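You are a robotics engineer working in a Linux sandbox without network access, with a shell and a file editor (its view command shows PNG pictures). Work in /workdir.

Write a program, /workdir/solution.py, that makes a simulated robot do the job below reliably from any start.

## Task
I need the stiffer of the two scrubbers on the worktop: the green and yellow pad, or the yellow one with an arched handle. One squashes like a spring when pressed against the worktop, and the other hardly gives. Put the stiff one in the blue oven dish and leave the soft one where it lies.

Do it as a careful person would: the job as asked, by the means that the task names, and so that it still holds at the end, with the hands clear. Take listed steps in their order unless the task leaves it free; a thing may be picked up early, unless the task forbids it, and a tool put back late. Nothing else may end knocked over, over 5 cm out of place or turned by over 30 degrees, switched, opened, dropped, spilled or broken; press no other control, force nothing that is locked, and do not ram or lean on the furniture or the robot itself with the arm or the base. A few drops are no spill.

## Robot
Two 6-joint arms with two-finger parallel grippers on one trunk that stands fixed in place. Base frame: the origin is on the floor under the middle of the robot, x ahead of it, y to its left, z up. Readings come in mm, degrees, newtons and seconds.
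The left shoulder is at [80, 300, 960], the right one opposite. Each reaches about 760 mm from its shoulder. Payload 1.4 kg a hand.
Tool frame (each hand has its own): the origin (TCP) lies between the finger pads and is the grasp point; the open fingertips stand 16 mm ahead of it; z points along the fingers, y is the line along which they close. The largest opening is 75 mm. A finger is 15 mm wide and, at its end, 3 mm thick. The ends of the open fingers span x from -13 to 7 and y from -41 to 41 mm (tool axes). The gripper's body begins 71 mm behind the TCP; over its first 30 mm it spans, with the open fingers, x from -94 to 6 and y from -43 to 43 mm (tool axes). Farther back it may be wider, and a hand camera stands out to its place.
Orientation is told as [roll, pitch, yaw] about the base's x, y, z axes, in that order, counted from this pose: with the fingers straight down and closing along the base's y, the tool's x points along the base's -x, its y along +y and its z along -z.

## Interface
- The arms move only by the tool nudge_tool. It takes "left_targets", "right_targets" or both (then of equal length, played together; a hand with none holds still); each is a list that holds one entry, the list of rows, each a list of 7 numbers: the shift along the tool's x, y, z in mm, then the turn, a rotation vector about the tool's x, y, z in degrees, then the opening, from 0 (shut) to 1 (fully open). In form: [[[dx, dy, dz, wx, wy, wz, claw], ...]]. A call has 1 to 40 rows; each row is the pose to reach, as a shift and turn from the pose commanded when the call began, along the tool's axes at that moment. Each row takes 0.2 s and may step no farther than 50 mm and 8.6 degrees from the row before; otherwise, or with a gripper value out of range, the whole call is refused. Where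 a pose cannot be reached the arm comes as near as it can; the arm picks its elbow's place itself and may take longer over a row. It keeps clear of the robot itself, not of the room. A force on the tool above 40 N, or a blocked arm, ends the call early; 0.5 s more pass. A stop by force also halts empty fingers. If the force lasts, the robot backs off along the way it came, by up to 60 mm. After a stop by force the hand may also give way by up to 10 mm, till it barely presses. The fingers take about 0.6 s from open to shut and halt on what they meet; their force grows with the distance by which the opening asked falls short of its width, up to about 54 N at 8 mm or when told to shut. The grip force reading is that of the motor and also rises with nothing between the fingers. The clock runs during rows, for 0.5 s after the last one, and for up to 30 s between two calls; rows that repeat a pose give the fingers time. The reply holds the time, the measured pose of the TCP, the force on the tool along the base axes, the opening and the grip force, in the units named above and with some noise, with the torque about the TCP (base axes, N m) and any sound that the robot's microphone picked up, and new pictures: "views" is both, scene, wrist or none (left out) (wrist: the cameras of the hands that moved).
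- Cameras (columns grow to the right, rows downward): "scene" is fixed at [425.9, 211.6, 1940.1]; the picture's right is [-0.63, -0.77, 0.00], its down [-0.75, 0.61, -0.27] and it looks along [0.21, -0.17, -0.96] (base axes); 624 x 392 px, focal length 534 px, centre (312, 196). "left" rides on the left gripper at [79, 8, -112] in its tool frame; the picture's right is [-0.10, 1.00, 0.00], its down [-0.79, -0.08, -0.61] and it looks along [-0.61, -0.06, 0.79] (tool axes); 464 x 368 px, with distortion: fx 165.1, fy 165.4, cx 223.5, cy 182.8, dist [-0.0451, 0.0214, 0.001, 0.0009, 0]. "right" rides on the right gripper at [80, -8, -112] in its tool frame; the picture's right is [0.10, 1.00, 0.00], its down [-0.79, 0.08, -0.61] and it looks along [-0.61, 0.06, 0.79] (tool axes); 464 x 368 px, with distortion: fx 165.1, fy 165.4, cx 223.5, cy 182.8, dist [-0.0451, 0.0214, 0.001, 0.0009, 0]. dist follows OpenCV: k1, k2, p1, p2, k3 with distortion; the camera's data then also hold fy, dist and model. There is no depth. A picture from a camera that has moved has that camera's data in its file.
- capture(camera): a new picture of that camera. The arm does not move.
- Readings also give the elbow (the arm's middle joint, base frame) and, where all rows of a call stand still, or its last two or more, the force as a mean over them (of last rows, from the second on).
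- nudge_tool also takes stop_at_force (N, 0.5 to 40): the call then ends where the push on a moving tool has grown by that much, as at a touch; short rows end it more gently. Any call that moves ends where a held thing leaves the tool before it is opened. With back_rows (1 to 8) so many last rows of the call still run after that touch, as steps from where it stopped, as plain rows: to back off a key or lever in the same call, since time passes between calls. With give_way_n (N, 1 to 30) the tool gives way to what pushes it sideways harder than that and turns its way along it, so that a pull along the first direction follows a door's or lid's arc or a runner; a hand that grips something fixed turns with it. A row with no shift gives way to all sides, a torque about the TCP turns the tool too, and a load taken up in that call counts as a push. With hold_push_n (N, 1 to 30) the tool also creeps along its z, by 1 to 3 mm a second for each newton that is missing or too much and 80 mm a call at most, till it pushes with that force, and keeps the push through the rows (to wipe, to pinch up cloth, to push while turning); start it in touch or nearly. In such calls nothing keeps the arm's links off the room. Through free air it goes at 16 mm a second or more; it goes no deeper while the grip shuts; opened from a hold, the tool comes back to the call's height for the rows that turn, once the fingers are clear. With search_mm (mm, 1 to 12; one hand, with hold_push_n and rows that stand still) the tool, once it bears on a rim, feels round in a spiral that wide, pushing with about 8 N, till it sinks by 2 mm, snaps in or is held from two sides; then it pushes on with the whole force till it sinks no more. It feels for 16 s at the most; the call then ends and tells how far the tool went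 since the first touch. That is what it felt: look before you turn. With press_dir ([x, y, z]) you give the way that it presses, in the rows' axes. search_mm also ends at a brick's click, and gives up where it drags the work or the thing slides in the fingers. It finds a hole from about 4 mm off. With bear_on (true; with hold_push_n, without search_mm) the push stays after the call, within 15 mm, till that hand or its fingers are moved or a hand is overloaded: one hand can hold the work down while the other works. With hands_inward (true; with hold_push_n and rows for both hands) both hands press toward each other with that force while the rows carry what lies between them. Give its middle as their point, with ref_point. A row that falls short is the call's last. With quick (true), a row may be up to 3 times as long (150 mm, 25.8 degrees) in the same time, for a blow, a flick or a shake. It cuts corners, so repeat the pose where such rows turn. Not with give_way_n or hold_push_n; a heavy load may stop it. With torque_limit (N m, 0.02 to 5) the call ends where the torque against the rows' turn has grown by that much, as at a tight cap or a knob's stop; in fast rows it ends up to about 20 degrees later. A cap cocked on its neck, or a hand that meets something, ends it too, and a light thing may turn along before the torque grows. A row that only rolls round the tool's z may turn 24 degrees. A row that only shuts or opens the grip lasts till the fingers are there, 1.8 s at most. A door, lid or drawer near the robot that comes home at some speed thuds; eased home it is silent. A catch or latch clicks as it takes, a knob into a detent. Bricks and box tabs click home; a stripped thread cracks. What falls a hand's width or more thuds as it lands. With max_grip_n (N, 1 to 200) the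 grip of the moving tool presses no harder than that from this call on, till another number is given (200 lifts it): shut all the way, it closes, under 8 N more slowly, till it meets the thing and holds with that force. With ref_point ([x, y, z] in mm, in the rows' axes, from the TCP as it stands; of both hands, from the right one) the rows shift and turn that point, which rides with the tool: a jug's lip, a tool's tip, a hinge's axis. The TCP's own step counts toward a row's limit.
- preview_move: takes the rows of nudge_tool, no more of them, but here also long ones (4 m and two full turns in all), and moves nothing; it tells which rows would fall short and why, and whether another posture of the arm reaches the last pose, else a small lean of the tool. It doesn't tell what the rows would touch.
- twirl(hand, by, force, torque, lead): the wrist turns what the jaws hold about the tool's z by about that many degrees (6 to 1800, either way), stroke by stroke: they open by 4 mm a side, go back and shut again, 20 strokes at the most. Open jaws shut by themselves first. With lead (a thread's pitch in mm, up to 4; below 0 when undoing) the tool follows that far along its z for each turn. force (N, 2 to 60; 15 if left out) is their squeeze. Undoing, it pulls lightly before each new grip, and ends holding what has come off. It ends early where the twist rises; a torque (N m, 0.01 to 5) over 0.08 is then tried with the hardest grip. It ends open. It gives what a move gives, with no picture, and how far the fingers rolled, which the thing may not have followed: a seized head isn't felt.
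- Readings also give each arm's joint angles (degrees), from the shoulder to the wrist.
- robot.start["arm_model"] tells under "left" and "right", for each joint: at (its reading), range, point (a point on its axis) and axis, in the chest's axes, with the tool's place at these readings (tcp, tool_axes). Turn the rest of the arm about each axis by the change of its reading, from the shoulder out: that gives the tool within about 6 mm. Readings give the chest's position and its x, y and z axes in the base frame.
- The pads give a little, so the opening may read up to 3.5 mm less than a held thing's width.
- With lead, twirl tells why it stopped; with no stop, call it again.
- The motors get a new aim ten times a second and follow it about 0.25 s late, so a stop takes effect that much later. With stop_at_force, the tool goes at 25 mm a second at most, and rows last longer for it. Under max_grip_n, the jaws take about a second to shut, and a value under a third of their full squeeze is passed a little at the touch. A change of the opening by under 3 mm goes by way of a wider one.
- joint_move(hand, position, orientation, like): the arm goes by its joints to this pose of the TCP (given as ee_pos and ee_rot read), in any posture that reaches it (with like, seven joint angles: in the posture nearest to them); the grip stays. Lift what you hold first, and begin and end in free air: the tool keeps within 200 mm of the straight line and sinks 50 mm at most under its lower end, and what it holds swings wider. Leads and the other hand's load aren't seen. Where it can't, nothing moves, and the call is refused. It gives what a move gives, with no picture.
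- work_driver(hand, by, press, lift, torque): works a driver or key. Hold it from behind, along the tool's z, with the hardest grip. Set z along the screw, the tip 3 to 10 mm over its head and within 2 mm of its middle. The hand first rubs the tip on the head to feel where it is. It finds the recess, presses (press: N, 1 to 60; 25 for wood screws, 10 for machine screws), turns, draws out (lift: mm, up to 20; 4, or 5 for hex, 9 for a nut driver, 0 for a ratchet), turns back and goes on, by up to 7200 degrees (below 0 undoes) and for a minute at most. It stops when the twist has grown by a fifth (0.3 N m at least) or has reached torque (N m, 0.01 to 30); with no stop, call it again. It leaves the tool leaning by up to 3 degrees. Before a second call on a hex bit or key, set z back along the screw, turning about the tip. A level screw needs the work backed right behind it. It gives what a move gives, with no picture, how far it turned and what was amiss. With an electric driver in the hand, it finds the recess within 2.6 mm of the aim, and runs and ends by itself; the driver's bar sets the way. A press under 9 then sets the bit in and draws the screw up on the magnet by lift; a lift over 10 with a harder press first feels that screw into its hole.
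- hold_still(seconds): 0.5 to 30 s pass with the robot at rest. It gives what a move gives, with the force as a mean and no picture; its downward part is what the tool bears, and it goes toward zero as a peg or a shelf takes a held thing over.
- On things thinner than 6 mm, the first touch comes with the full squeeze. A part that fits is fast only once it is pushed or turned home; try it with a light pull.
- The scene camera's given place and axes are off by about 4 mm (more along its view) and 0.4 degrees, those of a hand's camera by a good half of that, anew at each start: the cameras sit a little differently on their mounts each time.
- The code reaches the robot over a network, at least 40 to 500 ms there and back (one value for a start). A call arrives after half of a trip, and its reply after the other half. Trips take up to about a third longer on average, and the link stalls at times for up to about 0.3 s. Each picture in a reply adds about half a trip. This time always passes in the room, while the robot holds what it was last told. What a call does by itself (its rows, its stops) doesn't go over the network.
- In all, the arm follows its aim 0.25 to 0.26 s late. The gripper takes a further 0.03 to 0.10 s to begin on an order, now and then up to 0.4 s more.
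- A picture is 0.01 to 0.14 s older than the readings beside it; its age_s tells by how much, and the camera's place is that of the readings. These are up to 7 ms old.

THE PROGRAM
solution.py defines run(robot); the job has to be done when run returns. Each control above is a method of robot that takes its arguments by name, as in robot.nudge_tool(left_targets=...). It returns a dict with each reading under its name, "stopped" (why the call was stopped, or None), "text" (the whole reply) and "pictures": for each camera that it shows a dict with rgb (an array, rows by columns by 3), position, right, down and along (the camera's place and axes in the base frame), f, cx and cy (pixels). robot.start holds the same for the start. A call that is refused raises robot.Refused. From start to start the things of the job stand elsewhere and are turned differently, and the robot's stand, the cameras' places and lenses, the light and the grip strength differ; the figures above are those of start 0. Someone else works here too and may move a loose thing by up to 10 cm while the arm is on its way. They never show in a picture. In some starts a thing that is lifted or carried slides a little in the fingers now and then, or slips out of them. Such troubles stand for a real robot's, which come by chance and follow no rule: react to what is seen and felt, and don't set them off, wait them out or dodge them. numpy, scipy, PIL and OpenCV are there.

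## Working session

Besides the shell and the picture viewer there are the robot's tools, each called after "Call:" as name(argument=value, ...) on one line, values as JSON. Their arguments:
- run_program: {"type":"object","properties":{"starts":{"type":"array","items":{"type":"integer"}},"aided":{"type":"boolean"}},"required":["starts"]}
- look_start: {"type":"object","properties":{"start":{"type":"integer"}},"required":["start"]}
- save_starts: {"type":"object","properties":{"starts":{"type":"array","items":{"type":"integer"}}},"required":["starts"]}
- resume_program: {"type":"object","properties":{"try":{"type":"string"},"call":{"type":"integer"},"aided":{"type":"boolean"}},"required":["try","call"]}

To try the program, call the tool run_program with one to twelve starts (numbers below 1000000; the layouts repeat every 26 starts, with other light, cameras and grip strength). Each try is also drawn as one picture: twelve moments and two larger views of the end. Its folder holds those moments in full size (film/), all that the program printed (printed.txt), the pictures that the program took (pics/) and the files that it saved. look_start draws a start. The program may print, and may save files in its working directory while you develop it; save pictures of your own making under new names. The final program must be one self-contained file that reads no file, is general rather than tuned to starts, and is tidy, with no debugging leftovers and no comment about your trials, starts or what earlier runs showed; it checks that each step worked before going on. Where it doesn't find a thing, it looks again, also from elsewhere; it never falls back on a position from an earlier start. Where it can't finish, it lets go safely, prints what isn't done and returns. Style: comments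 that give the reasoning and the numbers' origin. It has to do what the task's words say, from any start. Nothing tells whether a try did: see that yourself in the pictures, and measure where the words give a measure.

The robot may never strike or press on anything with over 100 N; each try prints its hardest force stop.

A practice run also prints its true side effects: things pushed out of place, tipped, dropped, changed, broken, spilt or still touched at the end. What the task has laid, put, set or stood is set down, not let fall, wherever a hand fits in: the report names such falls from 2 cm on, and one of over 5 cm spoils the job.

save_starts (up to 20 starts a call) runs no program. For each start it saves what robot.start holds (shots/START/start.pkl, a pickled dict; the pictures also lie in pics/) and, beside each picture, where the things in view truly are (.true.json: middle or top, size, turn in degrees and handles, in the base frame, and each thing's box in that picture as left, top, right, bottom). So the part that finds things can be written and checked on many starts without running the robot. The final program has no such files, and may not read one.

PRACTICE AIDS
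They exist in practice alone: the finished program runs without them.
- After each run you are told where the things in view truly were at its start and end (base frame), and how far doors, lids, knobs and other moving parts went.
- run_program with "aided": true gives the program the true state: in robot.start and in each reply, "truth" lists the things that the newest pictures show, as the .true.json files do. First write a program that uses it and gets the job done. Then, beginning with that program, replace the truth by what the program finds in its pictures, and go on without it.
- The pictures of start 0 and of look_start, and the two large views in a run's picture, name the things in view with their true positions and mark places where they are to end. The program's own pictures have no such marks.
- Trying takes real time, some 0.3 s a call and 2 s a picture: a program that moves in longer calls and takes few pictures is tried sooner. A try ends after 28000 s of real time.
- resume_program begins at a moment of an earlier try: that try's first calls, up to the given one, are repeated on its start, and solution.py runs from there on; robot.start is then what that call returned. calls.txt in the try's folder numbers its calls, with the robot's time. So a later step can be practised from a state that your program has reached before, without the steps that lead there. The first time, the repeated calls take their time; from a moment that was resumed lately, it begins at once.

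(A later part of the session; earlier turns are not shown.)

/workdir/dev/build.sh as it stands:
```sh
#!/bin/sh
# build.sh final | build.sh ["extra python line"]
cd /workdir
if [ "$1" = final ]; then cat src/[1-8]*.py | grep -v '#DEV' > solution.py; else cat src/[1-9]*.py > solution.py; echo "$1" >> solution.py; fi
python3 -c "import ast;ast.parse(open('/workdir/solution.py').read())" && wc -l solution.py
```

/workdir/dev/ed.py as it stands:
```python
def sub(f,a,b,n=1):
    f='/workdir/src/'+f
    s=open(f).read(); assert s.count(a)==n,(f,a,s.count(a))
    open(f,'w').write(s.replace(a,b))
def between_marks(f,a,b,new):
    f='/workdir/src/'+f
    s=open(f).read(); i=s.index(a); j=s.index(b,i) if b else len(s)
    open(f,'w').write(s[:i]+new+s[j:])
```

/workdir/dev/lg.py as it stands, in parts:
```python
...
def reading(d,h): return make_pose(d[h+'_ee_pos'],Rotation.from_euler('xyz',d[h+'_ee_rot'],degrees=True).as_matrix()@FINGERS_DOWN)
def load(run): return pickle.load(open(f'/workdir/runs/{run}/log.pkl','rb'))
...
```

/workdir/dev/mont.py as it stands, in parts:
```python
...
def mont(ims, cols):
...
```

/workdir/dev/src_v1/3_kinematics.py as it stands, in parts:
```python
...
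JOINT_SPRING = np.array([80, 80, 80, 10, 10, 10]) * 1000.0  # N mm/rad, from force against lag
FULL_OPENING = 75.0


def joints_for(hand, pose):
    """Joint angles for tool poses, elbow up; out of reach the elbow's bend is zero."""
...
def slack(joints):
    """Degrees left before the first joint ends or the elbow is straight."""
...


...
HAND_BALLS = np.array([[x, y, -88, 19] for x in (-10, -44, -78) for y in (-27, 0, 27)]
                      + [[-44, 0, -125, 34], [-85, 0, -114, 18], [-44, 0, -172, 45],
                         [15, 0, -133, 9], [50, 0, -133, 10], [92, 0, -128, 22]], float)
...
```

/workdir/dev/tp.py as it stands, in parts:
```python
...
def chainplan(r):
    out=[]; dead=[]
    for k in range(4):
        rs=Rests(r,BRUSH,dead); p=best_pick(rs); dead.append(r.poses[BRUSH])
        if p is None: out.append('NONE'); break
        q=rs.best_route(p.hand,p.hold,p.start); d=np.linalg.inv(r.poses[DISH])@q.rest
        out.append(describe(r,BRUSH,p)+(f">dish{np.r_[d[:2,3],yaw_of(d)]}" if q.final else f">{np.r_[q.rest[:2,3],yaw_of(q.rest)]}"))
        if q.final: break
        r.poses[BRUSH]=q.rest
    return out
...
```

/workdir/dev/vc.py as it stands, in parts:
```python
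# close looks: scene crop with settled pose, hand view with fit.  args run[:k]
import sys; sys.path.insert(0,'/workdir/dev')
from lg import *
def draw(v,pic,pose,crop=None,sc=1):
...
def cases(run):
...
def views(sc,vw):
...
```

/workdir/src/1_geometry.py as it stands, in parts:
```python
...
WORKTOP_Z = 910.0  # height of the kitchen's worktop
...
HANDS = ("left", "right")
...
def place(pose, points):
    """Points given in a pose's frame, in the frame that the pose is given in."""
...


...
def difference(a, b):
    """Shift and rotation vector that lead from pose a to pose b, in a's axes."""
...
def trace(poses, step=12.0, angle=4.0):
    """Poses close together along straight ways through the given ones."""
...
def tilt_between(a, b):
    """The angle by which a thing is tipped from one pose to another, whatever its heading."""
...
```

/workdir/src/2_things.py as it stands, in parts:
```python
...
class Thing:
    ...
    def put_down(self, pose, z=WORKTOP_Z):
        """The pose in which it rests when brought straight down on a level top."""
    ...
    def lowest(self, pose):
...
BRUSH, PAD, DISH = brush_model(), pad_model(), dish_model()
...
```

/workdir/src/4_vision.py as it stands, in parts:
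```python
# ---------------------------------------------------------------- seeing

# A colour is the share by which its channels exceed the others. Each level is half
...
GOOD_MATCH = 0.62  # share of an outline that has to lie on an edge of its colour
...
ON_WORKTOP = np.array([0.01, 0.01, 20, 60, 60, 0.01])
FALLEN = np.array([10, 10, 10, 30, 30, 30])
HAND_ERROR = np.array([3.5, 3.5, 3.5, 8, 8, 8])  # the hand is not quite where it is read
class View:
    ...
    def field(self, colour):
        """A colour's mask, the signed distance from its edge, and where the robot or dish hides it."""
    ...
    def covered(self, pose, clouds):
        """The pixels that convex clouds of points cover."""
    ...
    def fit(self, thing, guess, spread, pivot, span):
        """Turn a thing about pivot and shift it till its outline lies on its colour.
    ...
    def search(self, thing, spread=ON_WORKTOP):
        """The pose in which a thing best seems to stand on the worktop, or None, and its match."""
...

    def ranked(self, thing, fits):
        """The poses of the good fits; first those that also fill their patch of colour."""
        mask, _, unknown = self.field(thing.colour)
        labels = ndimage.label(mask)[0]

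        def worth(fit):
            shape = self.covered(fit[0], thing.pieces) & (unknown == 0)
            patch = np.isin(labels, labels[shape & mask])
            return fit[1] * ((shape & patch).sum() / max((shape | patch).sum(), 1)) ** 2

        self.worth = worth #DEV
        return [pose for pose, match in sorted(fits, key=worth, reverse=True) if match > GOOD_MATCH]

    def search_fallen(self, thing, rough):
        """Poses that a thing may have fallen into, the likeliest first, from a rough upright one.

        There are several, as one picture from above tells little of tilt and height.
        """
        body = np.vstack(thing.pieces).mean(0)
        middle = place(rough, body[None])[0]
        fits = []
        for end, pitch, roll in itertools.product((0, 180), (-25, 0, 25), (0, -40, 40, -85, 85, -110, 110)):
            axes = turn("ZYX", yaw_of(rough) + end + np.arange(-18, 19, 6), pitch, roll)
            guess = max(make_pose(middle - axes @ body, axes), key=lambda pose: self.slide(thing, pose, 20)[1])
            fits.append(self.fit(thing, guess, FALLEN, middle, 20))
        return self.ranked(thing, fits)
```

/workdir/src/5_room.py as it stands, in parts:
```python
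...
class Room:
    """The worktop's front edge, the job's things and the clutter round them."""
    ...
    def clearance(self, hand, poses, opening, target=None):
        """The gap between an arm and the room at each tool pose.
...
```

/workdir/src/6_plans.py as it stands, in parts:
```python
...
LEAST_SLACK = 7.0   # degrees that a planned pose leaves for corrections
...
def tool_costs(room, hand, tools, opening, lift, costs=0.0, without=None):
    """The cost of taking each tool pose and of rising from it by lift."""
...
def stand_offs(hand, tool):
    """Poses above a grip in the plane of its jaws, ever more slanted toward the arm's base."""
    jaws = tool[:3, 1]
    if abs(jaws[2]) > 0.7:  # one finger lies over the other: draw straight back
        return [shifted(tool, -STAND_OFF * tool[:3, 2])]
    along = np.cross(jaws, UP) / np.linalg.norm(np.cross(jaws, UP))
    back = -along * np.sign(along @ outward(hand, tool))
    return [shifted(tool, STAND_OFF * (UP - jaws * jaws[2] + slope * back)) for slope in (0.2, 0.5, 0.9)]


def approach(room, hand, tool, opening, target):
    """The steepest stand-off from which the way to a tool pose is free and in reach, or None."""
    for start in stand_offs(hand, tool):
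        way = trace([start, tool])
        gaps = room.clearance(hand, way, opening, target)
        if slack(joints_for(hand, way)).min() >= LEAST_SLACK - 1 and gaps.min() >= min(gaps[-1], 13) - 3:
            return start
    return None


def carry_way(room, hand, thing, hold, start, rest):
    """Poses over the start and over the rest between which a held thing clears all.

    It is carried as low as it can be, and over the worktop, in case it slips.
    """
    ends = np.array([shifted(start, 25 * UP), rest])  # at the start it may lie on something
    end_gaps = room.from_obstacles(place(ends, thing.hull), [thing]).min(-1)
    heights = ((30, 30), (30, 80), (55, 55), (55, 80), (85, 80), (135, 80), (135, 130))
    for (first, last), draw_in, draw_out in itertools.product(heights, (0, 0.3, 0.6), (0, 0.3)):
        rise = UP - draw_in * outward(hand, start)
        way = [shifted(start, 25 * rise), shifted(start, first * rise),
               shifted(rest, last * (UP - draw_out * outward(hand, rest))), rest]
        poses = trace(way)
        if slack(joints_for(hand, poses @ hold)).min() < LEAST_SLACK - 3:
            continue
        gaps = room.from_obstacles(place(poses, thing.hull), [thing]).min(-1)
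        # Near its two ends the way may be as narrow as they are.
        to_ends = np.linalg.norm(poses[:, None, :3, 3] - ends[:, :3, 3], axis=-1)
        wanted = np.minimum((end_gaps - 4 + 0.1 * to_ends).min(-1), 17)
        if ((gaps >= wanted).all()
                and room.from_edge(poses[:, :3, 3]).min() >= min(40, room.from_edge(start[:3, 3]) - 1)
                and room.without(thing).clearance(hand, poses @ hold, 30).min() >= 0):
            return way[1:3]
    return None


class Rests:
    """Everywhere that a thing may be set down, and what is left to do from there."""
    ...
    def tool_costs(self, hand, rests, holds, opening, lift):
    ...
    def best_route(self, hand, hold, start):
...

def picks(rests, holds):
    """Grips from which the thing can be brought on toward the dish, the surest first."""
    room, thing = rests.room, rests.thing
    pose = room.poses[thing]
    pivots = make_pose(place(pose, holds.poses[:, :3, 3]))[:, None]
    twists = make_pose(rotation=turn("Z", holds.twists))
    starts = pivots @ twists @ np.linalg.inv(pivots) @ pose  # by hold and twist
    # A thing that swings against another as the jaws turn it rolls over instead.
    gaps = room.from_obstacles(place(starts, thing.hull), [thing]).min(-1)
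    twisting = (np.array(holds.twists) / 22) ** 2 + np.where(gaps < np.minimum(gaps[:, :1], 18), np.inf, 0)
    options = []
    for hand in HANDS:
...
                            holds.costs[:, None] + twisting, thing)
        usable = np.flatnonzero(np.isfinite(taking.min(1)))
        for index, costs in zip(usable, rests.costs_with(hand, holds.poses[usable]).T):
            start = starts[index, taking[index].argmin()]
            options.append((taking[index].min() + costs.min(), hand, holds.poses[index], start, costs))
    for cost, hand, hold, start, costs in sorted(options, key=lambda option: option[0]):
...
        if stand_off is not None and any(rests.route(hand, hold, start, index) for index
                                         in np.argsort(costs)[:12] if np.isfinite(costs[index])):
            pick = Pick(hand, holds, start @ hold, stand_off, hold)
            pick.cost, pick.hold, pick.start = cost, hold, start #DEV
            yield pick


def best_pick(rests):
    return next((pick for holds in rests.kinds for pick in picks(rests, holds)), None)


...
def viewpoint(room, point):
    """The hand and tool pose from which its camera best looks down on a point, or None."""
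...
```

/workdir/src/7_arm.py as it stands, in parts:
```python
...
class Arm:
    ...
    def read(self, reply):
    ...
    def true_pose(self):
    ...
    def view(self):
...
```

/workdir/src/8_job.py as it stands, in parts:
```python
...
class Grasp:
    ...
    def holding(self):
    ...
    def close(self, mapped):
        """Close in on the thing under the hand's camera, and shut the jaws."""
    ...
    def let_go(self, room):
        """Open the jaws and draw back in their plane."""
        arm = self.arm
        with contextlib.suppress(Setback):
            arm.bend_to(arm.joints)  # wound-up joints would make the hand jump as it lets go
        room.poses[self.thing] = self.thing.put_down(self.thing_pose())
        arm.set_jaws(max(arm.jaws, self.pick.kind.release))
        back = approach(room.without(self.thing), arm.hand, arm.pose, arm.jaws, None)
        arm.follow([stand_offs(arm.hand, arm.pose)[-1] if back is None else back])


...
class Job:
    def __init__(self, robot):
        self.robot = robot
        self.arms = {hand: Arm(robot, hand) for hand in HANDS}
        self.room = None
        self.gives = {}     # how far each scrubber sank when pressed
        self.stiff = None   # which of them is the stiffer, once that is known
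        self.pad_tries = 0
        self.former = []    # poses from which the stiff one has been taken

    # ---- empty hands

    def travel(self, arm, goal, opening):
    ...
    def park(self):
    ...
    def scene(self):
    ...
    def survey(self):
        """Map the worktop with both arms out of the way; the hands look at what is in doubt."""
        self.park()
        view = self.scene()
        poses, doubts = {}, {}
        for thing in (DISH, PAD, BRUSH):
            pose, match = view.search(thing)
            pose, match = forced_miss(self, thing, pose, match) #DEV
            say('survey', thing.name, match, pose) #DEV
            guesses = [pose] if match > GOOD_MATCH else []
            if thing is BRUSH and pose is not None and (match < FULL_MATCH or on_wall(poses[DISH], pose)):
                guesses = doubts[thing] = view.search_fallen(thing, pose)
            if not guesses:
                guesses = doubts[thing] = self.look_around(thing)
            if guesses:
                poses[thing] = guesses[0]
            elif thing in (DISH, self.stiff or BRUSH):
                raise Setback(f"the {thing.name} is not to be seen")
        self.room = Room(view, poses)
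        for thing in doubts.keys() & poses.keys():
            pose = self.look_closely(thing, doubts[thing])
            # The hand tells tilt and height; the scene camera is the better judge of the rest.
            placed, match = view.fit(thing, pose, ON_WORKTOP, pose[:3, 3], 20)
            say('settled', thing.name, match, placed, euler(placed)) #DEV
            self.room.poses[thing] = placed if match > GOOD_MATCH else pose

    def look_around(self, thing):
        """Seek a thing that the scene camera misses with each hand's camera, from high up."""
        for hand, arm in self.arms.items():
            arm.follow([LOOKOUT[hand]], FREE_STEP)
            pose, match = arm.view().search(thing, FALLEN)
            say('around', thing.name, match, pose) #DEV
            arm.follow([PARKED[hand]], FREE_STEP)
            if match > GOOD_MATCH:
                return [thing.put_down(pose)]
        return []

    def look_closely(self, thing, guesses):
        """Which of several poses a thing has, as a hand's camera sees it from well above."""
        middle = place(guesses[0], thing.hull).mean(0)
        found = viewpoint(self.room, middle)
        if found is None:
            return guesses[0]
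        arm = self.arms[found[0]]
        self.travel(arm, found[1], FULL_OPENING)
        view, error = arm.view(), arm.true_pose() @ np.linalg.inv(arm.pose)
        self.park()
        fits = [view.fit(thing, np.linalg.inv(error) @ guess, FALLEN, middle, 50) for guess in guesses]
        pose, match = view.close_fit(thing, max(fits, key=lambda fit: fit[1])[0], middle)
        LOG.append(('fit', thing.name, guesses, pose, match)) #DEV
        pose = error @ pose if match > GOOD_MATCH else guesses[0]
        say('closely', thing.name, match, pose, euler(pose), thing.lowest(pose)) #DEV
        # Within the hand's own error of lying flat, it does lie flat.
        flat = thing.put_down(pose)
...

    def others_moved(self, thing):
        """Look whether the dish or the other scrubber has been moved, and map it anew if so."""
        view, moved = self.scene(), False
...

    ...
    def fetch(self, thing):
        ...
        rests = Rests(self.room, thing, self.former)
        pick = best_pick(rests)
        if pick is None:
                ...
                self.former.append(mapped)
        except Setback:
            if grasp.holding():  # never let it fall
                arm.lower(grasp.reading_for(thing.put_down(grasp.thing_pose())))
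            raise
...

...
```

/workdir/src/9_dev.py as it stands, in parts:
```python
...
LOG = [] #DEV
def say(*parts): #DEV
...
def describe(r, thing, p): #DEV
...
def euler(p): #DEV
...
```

```bash
cd /workdir && python3 - <<'E'
import sys; sys.path.insert(0,'/workdir/dev')
from ed import *
f='4_vision.py'
between_marks(f,'    def ranked(self','    def search_fallen','''    def worth(self, thing, pose, match):
        """A fit's match, less by as much as its shape fails to fill its patch of colour."""
        mask, _, unknown = self.field(thing.colour)
        labels = ndimage.label(mask)[0]
        shape = self.covered(pose, thing.pieces) & (unknown == 0)
        patch = np.isin(labels, labels[shape & mask])
        return match * ((shape & patch).sum() / max((shape | patch).sum(), 1)) ** 2

''')
sub(f,'''        return self.ranked(thing, fits)
''','''        fits.sort(key=lambda fit: -self.worth(thing, *fit))
        return [pose for pose, _ in fits] if max(match for _, match in fits) > GOOD_MATCH else []
''')
sub(f,'''# ---------------------------------------------------------------- seeing
''','''# ---------------------------------------------------------------- seeing
''')
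s=open('/workdir/src/4_vision.py').read().rstrip('\n')+'''


def agreed_pose(thing, guesses, scene, close, error):
    """Of the guesses, refined in a hand's close view, the one that the scene bears out best.

    The hand tells tilt and height; the scene camera is the better judge of the rest.
    The error leads from the frame of that hand's readings to the scene's.
    """
    middle = place(guesses[0], thing.hull).mean(0)
    best = (0.0, guesses[0])
    for guess in guesses:
        pose, _ = close.fit(thing, np.linalg.inv(error) @ guess, FALLEN, middle, 50)
        pose, match = close.fit(thing, pose, FALLEN, middle, 1)
        if match < GOOD_MATCH:
            continue
        pose = error @ pose
        flat = thing.put_down(pose)
        if tilt_between(pose, flat) < 11 and thing.lowest(pose) < WORKTOP_Z + 32:
            pose = flat  # within the hand's own error of resting on the worktop
        placed, confirmed = scene.fit(thing, pose, ON_WORKTOP, middle, 20)
        worth = match * (0.1 + scene.worth(thing, placed, confirmed))
        if worth > best[0]:
            best = worth, placed if confirmed > GOOD_MATCH else pose
    say('closely', thing.name, best[0], best[1], euler(best[1]), thing.lowest(best[1])) #DEV
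    return best[1]


'''
open('/workdir/src/4_vision.py','w').write(s)

f='8_job.py'
between_marks(f,'        for thing in doubts.keys()','    def look_around','''        for thing in doubts.keys() & poses.keys():
            self.look_closely(thing, doubts[thing], view)

''')
between_marks(f,'    def look_closely','    def others_moved','''    def look_closely(self, thing, guesses, scene):
        """Settle which of several poses a thing has with a hand's camera, from well above."""
        found = viewpoint(self.room, place(guesses[0], thing.hull).mean(0))
        if found is not None:
            arm = self.arms[found[0]]
            self.travel(arm, found[1], FULL_OPENING)
            error = arm.true_pose() @ np.linalg.inv(arm.pose)
            self.room.poses[thing] = agreed_pose(thing, guesses, scene, arm.view(), error)
            LOG.append(('fit', thing.name, guesses, np.linalg.inv(error) @ self.room.poses[thing], 1.0, error)) #DEV
            self.park()

''')
sub(f,'''        self.former = []    # poses from which the stiff one has been taken
''','''        self.former = []    # poses from which the stiff one has been taken
        self.failed = []    # tool poses of the grips that came to nothing
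''')
sub(f,'pick = best_pick(rests)','pick = best_pick(rests, self.failed)')
sub(f,'''        except Setback:
            if grasp.holding()''','''        except Setback:
            self.failed.append(pick.grip)
            if grasp.holding()''')

f='6_plans.py'
sub(f,'def picks(rests, holds):','def picks(rests, holds, failed):')
sub(f,'''        taking = tool_costs(room, hand, starts @ holds.poses[:, None], holds.opening, 30,
                            holds.costs[:, None] + twisting, thing)
''','''        taking = tool_costs(room, hand, tools, holds.opening, 30, own_costs, thing)
''')
sub(f,'''    options = []
    for hand in HANDS:
        taking''','''    tools = starts @ holds.poses[:, None]
    own_costs = holds.costs[:, None] + twisting
    for grip in failed:  # rather try another grip than one that has failed here
        own_costs += 1.5 * (np.abs(place(tools - grip, HAND_BALLS[:, :3])).max((2, 3)) < 20)
    options = []
    for hand in HANDS:
        taking''')
sub(f,'''def best_pick(rests):
    return next((pick for holds in rests.kinds for pick in picks(rests, holds)), None)''','''def best_pick(rests, failed):
    return next((pick for holds in rests.kinds for pick in picks(rests, holds, failed)), None)''')
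sub(f,'''        stand_off = approach(room, hand, start @ hold, holds.opening, thing)
''','''        stand_off = approach(room, hand, start @ hold, holds.opening, thing)
''')
between_marks(f,'def approach(','def carry_way','''def in_sight(tool, points):
    """The share of the points that lie within 50 degrees of the hand camera's axis."""
    rays = place(np.linalg.inv(tool), points) - HAND_CAMERA_AT
    return np.mean(rays @ HAND_CAMERA_ALONG > np.cos(np.radians(50)) * np.linalg.norm(rays, axis=1))


def approach(room, hand, tool, opening, target):
    """The steepest stand-off that shows the target and has a free way to the tool pose, or None."""
    for start in stand_offs(hand, tool):
        way = trace([start, tool])
        gaps = room.clearance(hand, way, opening, target)
        if (slack(joints_for(hand, way)).min() >= LEAST_SLACK - 1 and gaps.min() >= min(gaps[-1], 13) - 3
                and (target is None
                     or in_sight(start, place(room.poses[target], np.vstack(target.pieces))) > 0.75)):
            return start
    return None


''')
sub(f,'for slope in (0.2, 0.5, 0.9)]','for slope in (0.2, 0.5, 0.9, 1.3)]')
sub('8_job.py','stand_offs(arm.hand, arm.pose)[-1] if back','stand_offs(arm.hand, arm.pose)[0] if back')
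sub('3_kinematics.py','''FULL_OPENING = 75.0
''','''FULL_OPENING = 75.0
HAND_CAMERA_AT, HAND_CAMERA_ALONG = np.array([80, 0, -112]), np.array([-0.61, 0, 0.79])  # tool frame
''')
E
sed -i 's/p=best_pick(rs);/p=best_pick(rs,[]);/' dev/tp.py
cat > dev/tfall.py <<'E'
import sys; sys.path.insert(0,'/workdir/dev')
from vc import *
ims=[]
for a in sys.argv[1:]:
    run,_,k=a.partition(':')
    sc,vw,e=cases(run)[int(k or 0)]; S,H=views(sc,vw); t0=time.time(); err=e[5] if len(e)>5 else np.eye(4)
    p,m=S.search(BRUSH); G=S.search_fallen(BRUSH,p); t1=time.time()
    P=agreed_pose(BRUSH,G,S,H,err)
    print(run,f'upright {m:.2f} n={len(G)} {t1-t0:.1f}s {time.time()-t1:.1f}s',LOG[-1][1],'middle',place(P,np.array([[0,0,42.]]))[0])
    ims+=[draw(S,sc[2],P,380),draw(H,vw[4],H.fit(BRUSH,np.linalg.inv(err)@P,HAND_ERROR,P[:3,3],40)[0],800)]
cv2.imwrite('/workdir/dev/a.png',mont(ims,4))
E
python3 dev/tfall.py 012_start2 012_start5 012_start7 012_start9 012_start16 012_start19
cat > /tmp/t3.py <<'E'
import sys; sys.path.insert(0,'/workdir/dev')
from vc import *
import tp
for run in sys.argv[1:]:
    sc,vw,e=cases(run)[0]; S,H=views(sc,vw)
    poses={t:S.search(t)[0] for t in (DISH,PAD,BRUSH)}
    poses[BRUSH]=agreed_pose(BRUSH,S.search_fallen(BRUSH,poses[BRUSH]),S,H,np.eye(4))
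    r=Room(S,poses); rs=Rests(r,BRUSH,[]); p=best_pick(rs,[])
    print(run,p and describe(r,BRUSH,p), p and rs.best_route(p.hand,p.hold,p.start).final)
E
python3 /tmp/t3.py 012_start2 012_start5 012_start7 012_start9 012_start16
```

```text
012_start2 upright 0.79 n=42 2.3s 2.9s closely brush 0.92 [593.3 137.5 965.0 141.1] [-1.3 -0.4] 963.21 middle [ 593.9  136.7 1007. ]
012_start5 upright 0.72 n=42 2.3s 2.6s closely brush 0.83 [558.7 -8.8 936.8 -109.6] [-25.6 9.1] 902.39 middle [558.4  10.3 974.2]
012_start7 upright 0.88 n=42 2.1s 2.5s closely brush 0.94 [577.2 9.4 959.5 -119.6] [-32.2 10.3] 917.42 middle [581.6  32.3 994.4]
012_start9 upright 0.69 n=42 2.2s 2.4s closely brush 0.42 [638.8 -85.8 975.2 179.9] [21.8 -107.2] 923.15 middle [ 643.4 -125.9  963.7]
012_start16 upright 0.65 n=42 2.1s 2.2s closely brush 0.45 [639.1 -103.7 963.1 -144.7] [19.5 -114.4] 910.11 middle [ 665.9 -131.5  946.7]
012_start19 upright 0.56 n=42 2.2s 2.8s closely brush 0.41 [555.7 110.7 947.6 -148.1] [-0.0 109.0] 910.00 middle [534.7 144.4 933.9]
012_start2 l c1.0 s6 t-45 b-10 w0 True
012_start5 l c0.8 s-8 t37 b10 w14 True
012_start7 r c4.9 s6 t-37 b70 w0 True
012_start9 r c7.5 s-8 t-27 b80 w0 False
012_start16 None None
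```

```bash
cd /workdir && dev/build.sh "FORCE['drop']='lie'" && cat > dev/res.sh <<'E'
#!/bin/sh
# short log of runs: res.sh 013 5 7
n=$1; shift
for s in "$@"; do echo "== $s"; grep -v "survey pad\|survey dish\|others\|cheapest\|^press\|^before" /workdir/runs/${n}_start$s/say.txt | sed -n "${FROM:-1},\$p" | cut -c1-125 | head -${N:-40}; done
E
chmod +x dev/res.sh
```

```text
1512 solution.py
```

Call:
run_program(starts=[5,19,21,22,10])

```text
start 5: the program ran to its end; ended at 100 s after 42 calls; force stops 0; side effects: none; picture: runs/013_start5/film.png
truly, at the start (base frame, mm): scrubbing brush middle [565.0, -376.0, 952.0], turned 146.0 degrees; baking dish top [571.0, 117.0, 916.0], turned -84.0 degrees; oven dish middle [571.0, 117.0, 940.0], turned -84.0 degrees
truly, at the end (base frame, mm): scrubbing brush middle [580.0, -270.0, 936.0], turned 99.0 degrees; baking dish top [571.0, 117.0, 916.0], turned -84.0 degrees; oven dish middle [571.0, 117.0, 940.0], turned -84.0 degrees
truly, parts that move: blender rotor turns from 0 (shut) to 360 (open) degrees: 0 at the start, 0 to 0 on the way, 0 at the end; front right burner knob turns from 0 (shut) to 245 (open) degrees: 230 at the start, 230 to 230 on the way, 230 at the end; back right burner knob turns from 0 (shut) to 245 (open) degrees: 0 at the start, 0 to 0 on the way, 0 at the end
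The pad gives 1.82 mm a newton.
The brush gives 0.28 mm a newton: the brush is the stiffer.
Looking again: FORCED DROP.
Not done: the stiffer scrubber is not in the dish, as no hand can get a grip on the brush.

start 19: the program ran to its end; ended at 283 s after 111 calls; force stops 0; side effects: none; picture: runs/013_start19/film.png
truly, at the start (base frame, mm): scrubbing brush middle [593.0, -336.0, 952.0], turned 118.0 degrees; baking dish top [569.0, 195.0, 916.0], turned 89.0 degrees; oven dish middle [569.0, 195.0, 940.0], turned 89.0 degrees; pantry cupboard right door middle [494.0, -581.0, 483.0], turned to 0.0 degrees (shut 0.0, open 100.0)
truly, at the end (base frame, mm): scrubbing brush middle [561.0, 240.0, 942.0], turned 174.0 degrees; baking dish top [569.0, 195.0, 916.0], turned 88.0 degrees; oven dish middle [569.0, 195.0, 940.0], turned 88.0 degrees
truly, parts that move: pantry cupboard right door turns from 0 (shut) to 100 (open) degrees: 0 at the start, 0 to 0 on the way, 0 at the end; blender rotor turns from 0 (shut) to 360 (open) degrees: 0 at the start, 0 to 0 on the way, 0 at the end; front right burner knob turns from 0 (shut) to 245 (open) degrees: 230 at the start, 230 to 230 on the way, 230 at the end; back right burner knob turns from 0 (shut) to 245 (open) degrees: 0 at the start, 0 to 0 on the way, 0 at the end
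The pad gives 2.23 mm a newton.
The brush gives 0.54 mm a newton: the brush is the stiffer.
Looking again: FORCED DROP.
Done: the brush is in the dish.

start 21: the program ran to its end; ended at 103 s after 40 calls; force stops 0; side effects: scrubbing brush on the floor; scrubbing brush was dropped, not set down; picture: runs/013_start21/film.png
truly, at the start (base frame, mm): scrubbing brush middle [613.0, -299.0, 952.0], turned 180.0 degrees; baking dish top [487.0, 168.0, 916.0], turned 7.0 degrees; oven dish middle [487.0, 168.0, 940.0], turned 7.0 degrees; blender plug middle [680.0, 347.0, 978.0], turned 0.0 degrees; lid middle [650.0, 580.0, 1002.0], turned 90.0 degrees; front right burner knob middle [667.0, -415.0, 926.0], turned to 230.0 degrees (shut 0.0, open 245.0); back right burner knob middle [667.0, -515.0, 926.0], turned to 0.0 degrees (shut 0.0, open 245.0)
truly, at the end (base frame, mm): baking dish top [487.0, 168.0, 916.0], turned 7.0 degrees; oven dish middle [487.0, 168.0, 940.0], turned 7.0 degrees; sponge middle [569.0, -123.0, 926.0]; blender plug middle [680.0, 347.0, 978.0], turned 0.0 degrees; front right burner knob middle [667.0, -415.0, 926.0], turned to 230.0 degrees (shut 0.0, open 245.0); lid middle [665.0, -180.0, 1004.0], turned 110.0 degrees; spice jar middle [665.0, -180.0, 960.0], turned 110.0 degrees; lid middle [650.0, 580.0, 1002.0], turned 90.0 degrees; back right burner knob middle [667.0, -515.0, 926.0], turned to 0.0 degrees (shut 0.0, open 245.0); honey jar middle [650.0, 580.0, 958.0], turned 90.0 degrees
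truly, parts that move: front right burner knob turns from 0 (shut) to 245 (open) degrees: 230 at the start, 230 to 230 on the way, 230 at the end; back right burner knob turns from 0 (shut) to 245 (open) degrees: 0 at the start, 0 to 0 on the way, 0 at the end; blender rotor turns from 0 (shut) to 360 (open) degrees: 0 at the start, 0 to 0 on the way, 0 at the end; dial turns from 0 (shut) to 355 (open) degrees: 0 at the start, 0 to 0 on the way, 0 at the end
The pad gives 2.37 mm a newton.
The brush gives 0.43 mm a newton: the brush is the stiffer.
Looking again: FORCED DROP.
Not done: the stiffer scrubber is not in the dish, as no hand can get a grip on the brush.

start 22: the program ran to its end; ended at 166 s after 69 calls; force stops 0; side effects: none; picture: runs/013_start22/film.png
truly, at the start (base frame, mm): scrubbing brush middle [710.0, -337.0, 952.0], turned -125.0 degrees; baking dish top [620.0, 84.0, 916.0], turned 86.0 degrees; oven dish middle [620.0, 84.0, 940.0], turned 86.0 degrees; sponge middle [770.0, -164.0, 926.0]; pantry cupboard left door middle [544.0, -189.0, 483.0], turned to 0.0 degrees (shut 0.0, open 100.0)
truly, at the end (base frame, mm): scrubbing brush middle [604.0, 30.0, 958.0], turned -130.0 degrees; baking dish top [620.0, 84.0, 916.0], turned 86.0 degrees; oven dish middle [620.0, 84.0, 940.0], turned 86.0 degrees
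truly, parts that move: pantry cupboard left door turns from 0 (shut) to 100 (open) degrees: 0 at the start, 0 to 0 on the way, 0 at the end; blender rotor turns from 0 (shut) to 360 (open) degrees: 0 at the start, 0 to 0 on the way, 0 at the end; front right burner knob turns from 0 (shut) to 245 (open) degrees: 230 at the start, 230 to 230 on the way, 230 at the end; back right burner knob turns from 0 (shut) to 245 (open) degrees: 0 at the start, 0 to 0 on the way, 0 at the end
The pad gives 3.08 mm a newton.
The brush gives 0.45 mm a newton: the brush is the stiffer.
Looking again: FORCED DROP.
Done: the brush is in the dish.

start 10: the program ran to its end; ended at 182 s after 75 calls; force stops 0; side effects: scrubbing brush on the floor; scrubbing brush was dropped, not set down; picture: runs/013_start10/film.png
truly, at the start (base frame, mm): scrubbing brush middle [591.0, -39.0, 952.0], turned 10.0 degrees; baking dish top [660.0, 391.0, 916.0], turned 90.0 degrees; oven dish middle [660.0, 391.0, 940.0], turned 90.0 degrees; sponge middle [770.0, 131.0, 926.0]; pantry cupboard left door middle [544.0, -189.0, 483.0], turned to 0.0 degrees (shut 0.0, open 100.0)
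truly, at the end (base frame, mm): scrubbing brush middle [251.0, 609.0, 26.0], turned 39.0 degrees; baking dish top [660.0, 391.0, 916.0], turned 90.0 degrees; oven dish middle [660.0, 391.0, 940.0], turned 90.0 degrees
truly, parts that move: pantry cupboard left door turns from 0 (shut) to 100 (open) degrees: 0 at the start, 0 to 0 on the way, 0 at the end; blender rotor turns from 0 (shut) to 360 (open) degrees: 0 at the start, 0 to 0 on the way, 0 at the end
The pad gives 3.25 mm a newton.
The brush gives 0.47 mm a newton: the brush is the stiffer.
Looking again: the brush is not in the jaws.
Looking again: the brush is not in the jaws.
Looking again: the brush is not to be seen.
Looking again: the brush is not to be seen.
Not done: the stiffer scrubber is not in the dish, as no hand can get a grip on the brush.
```

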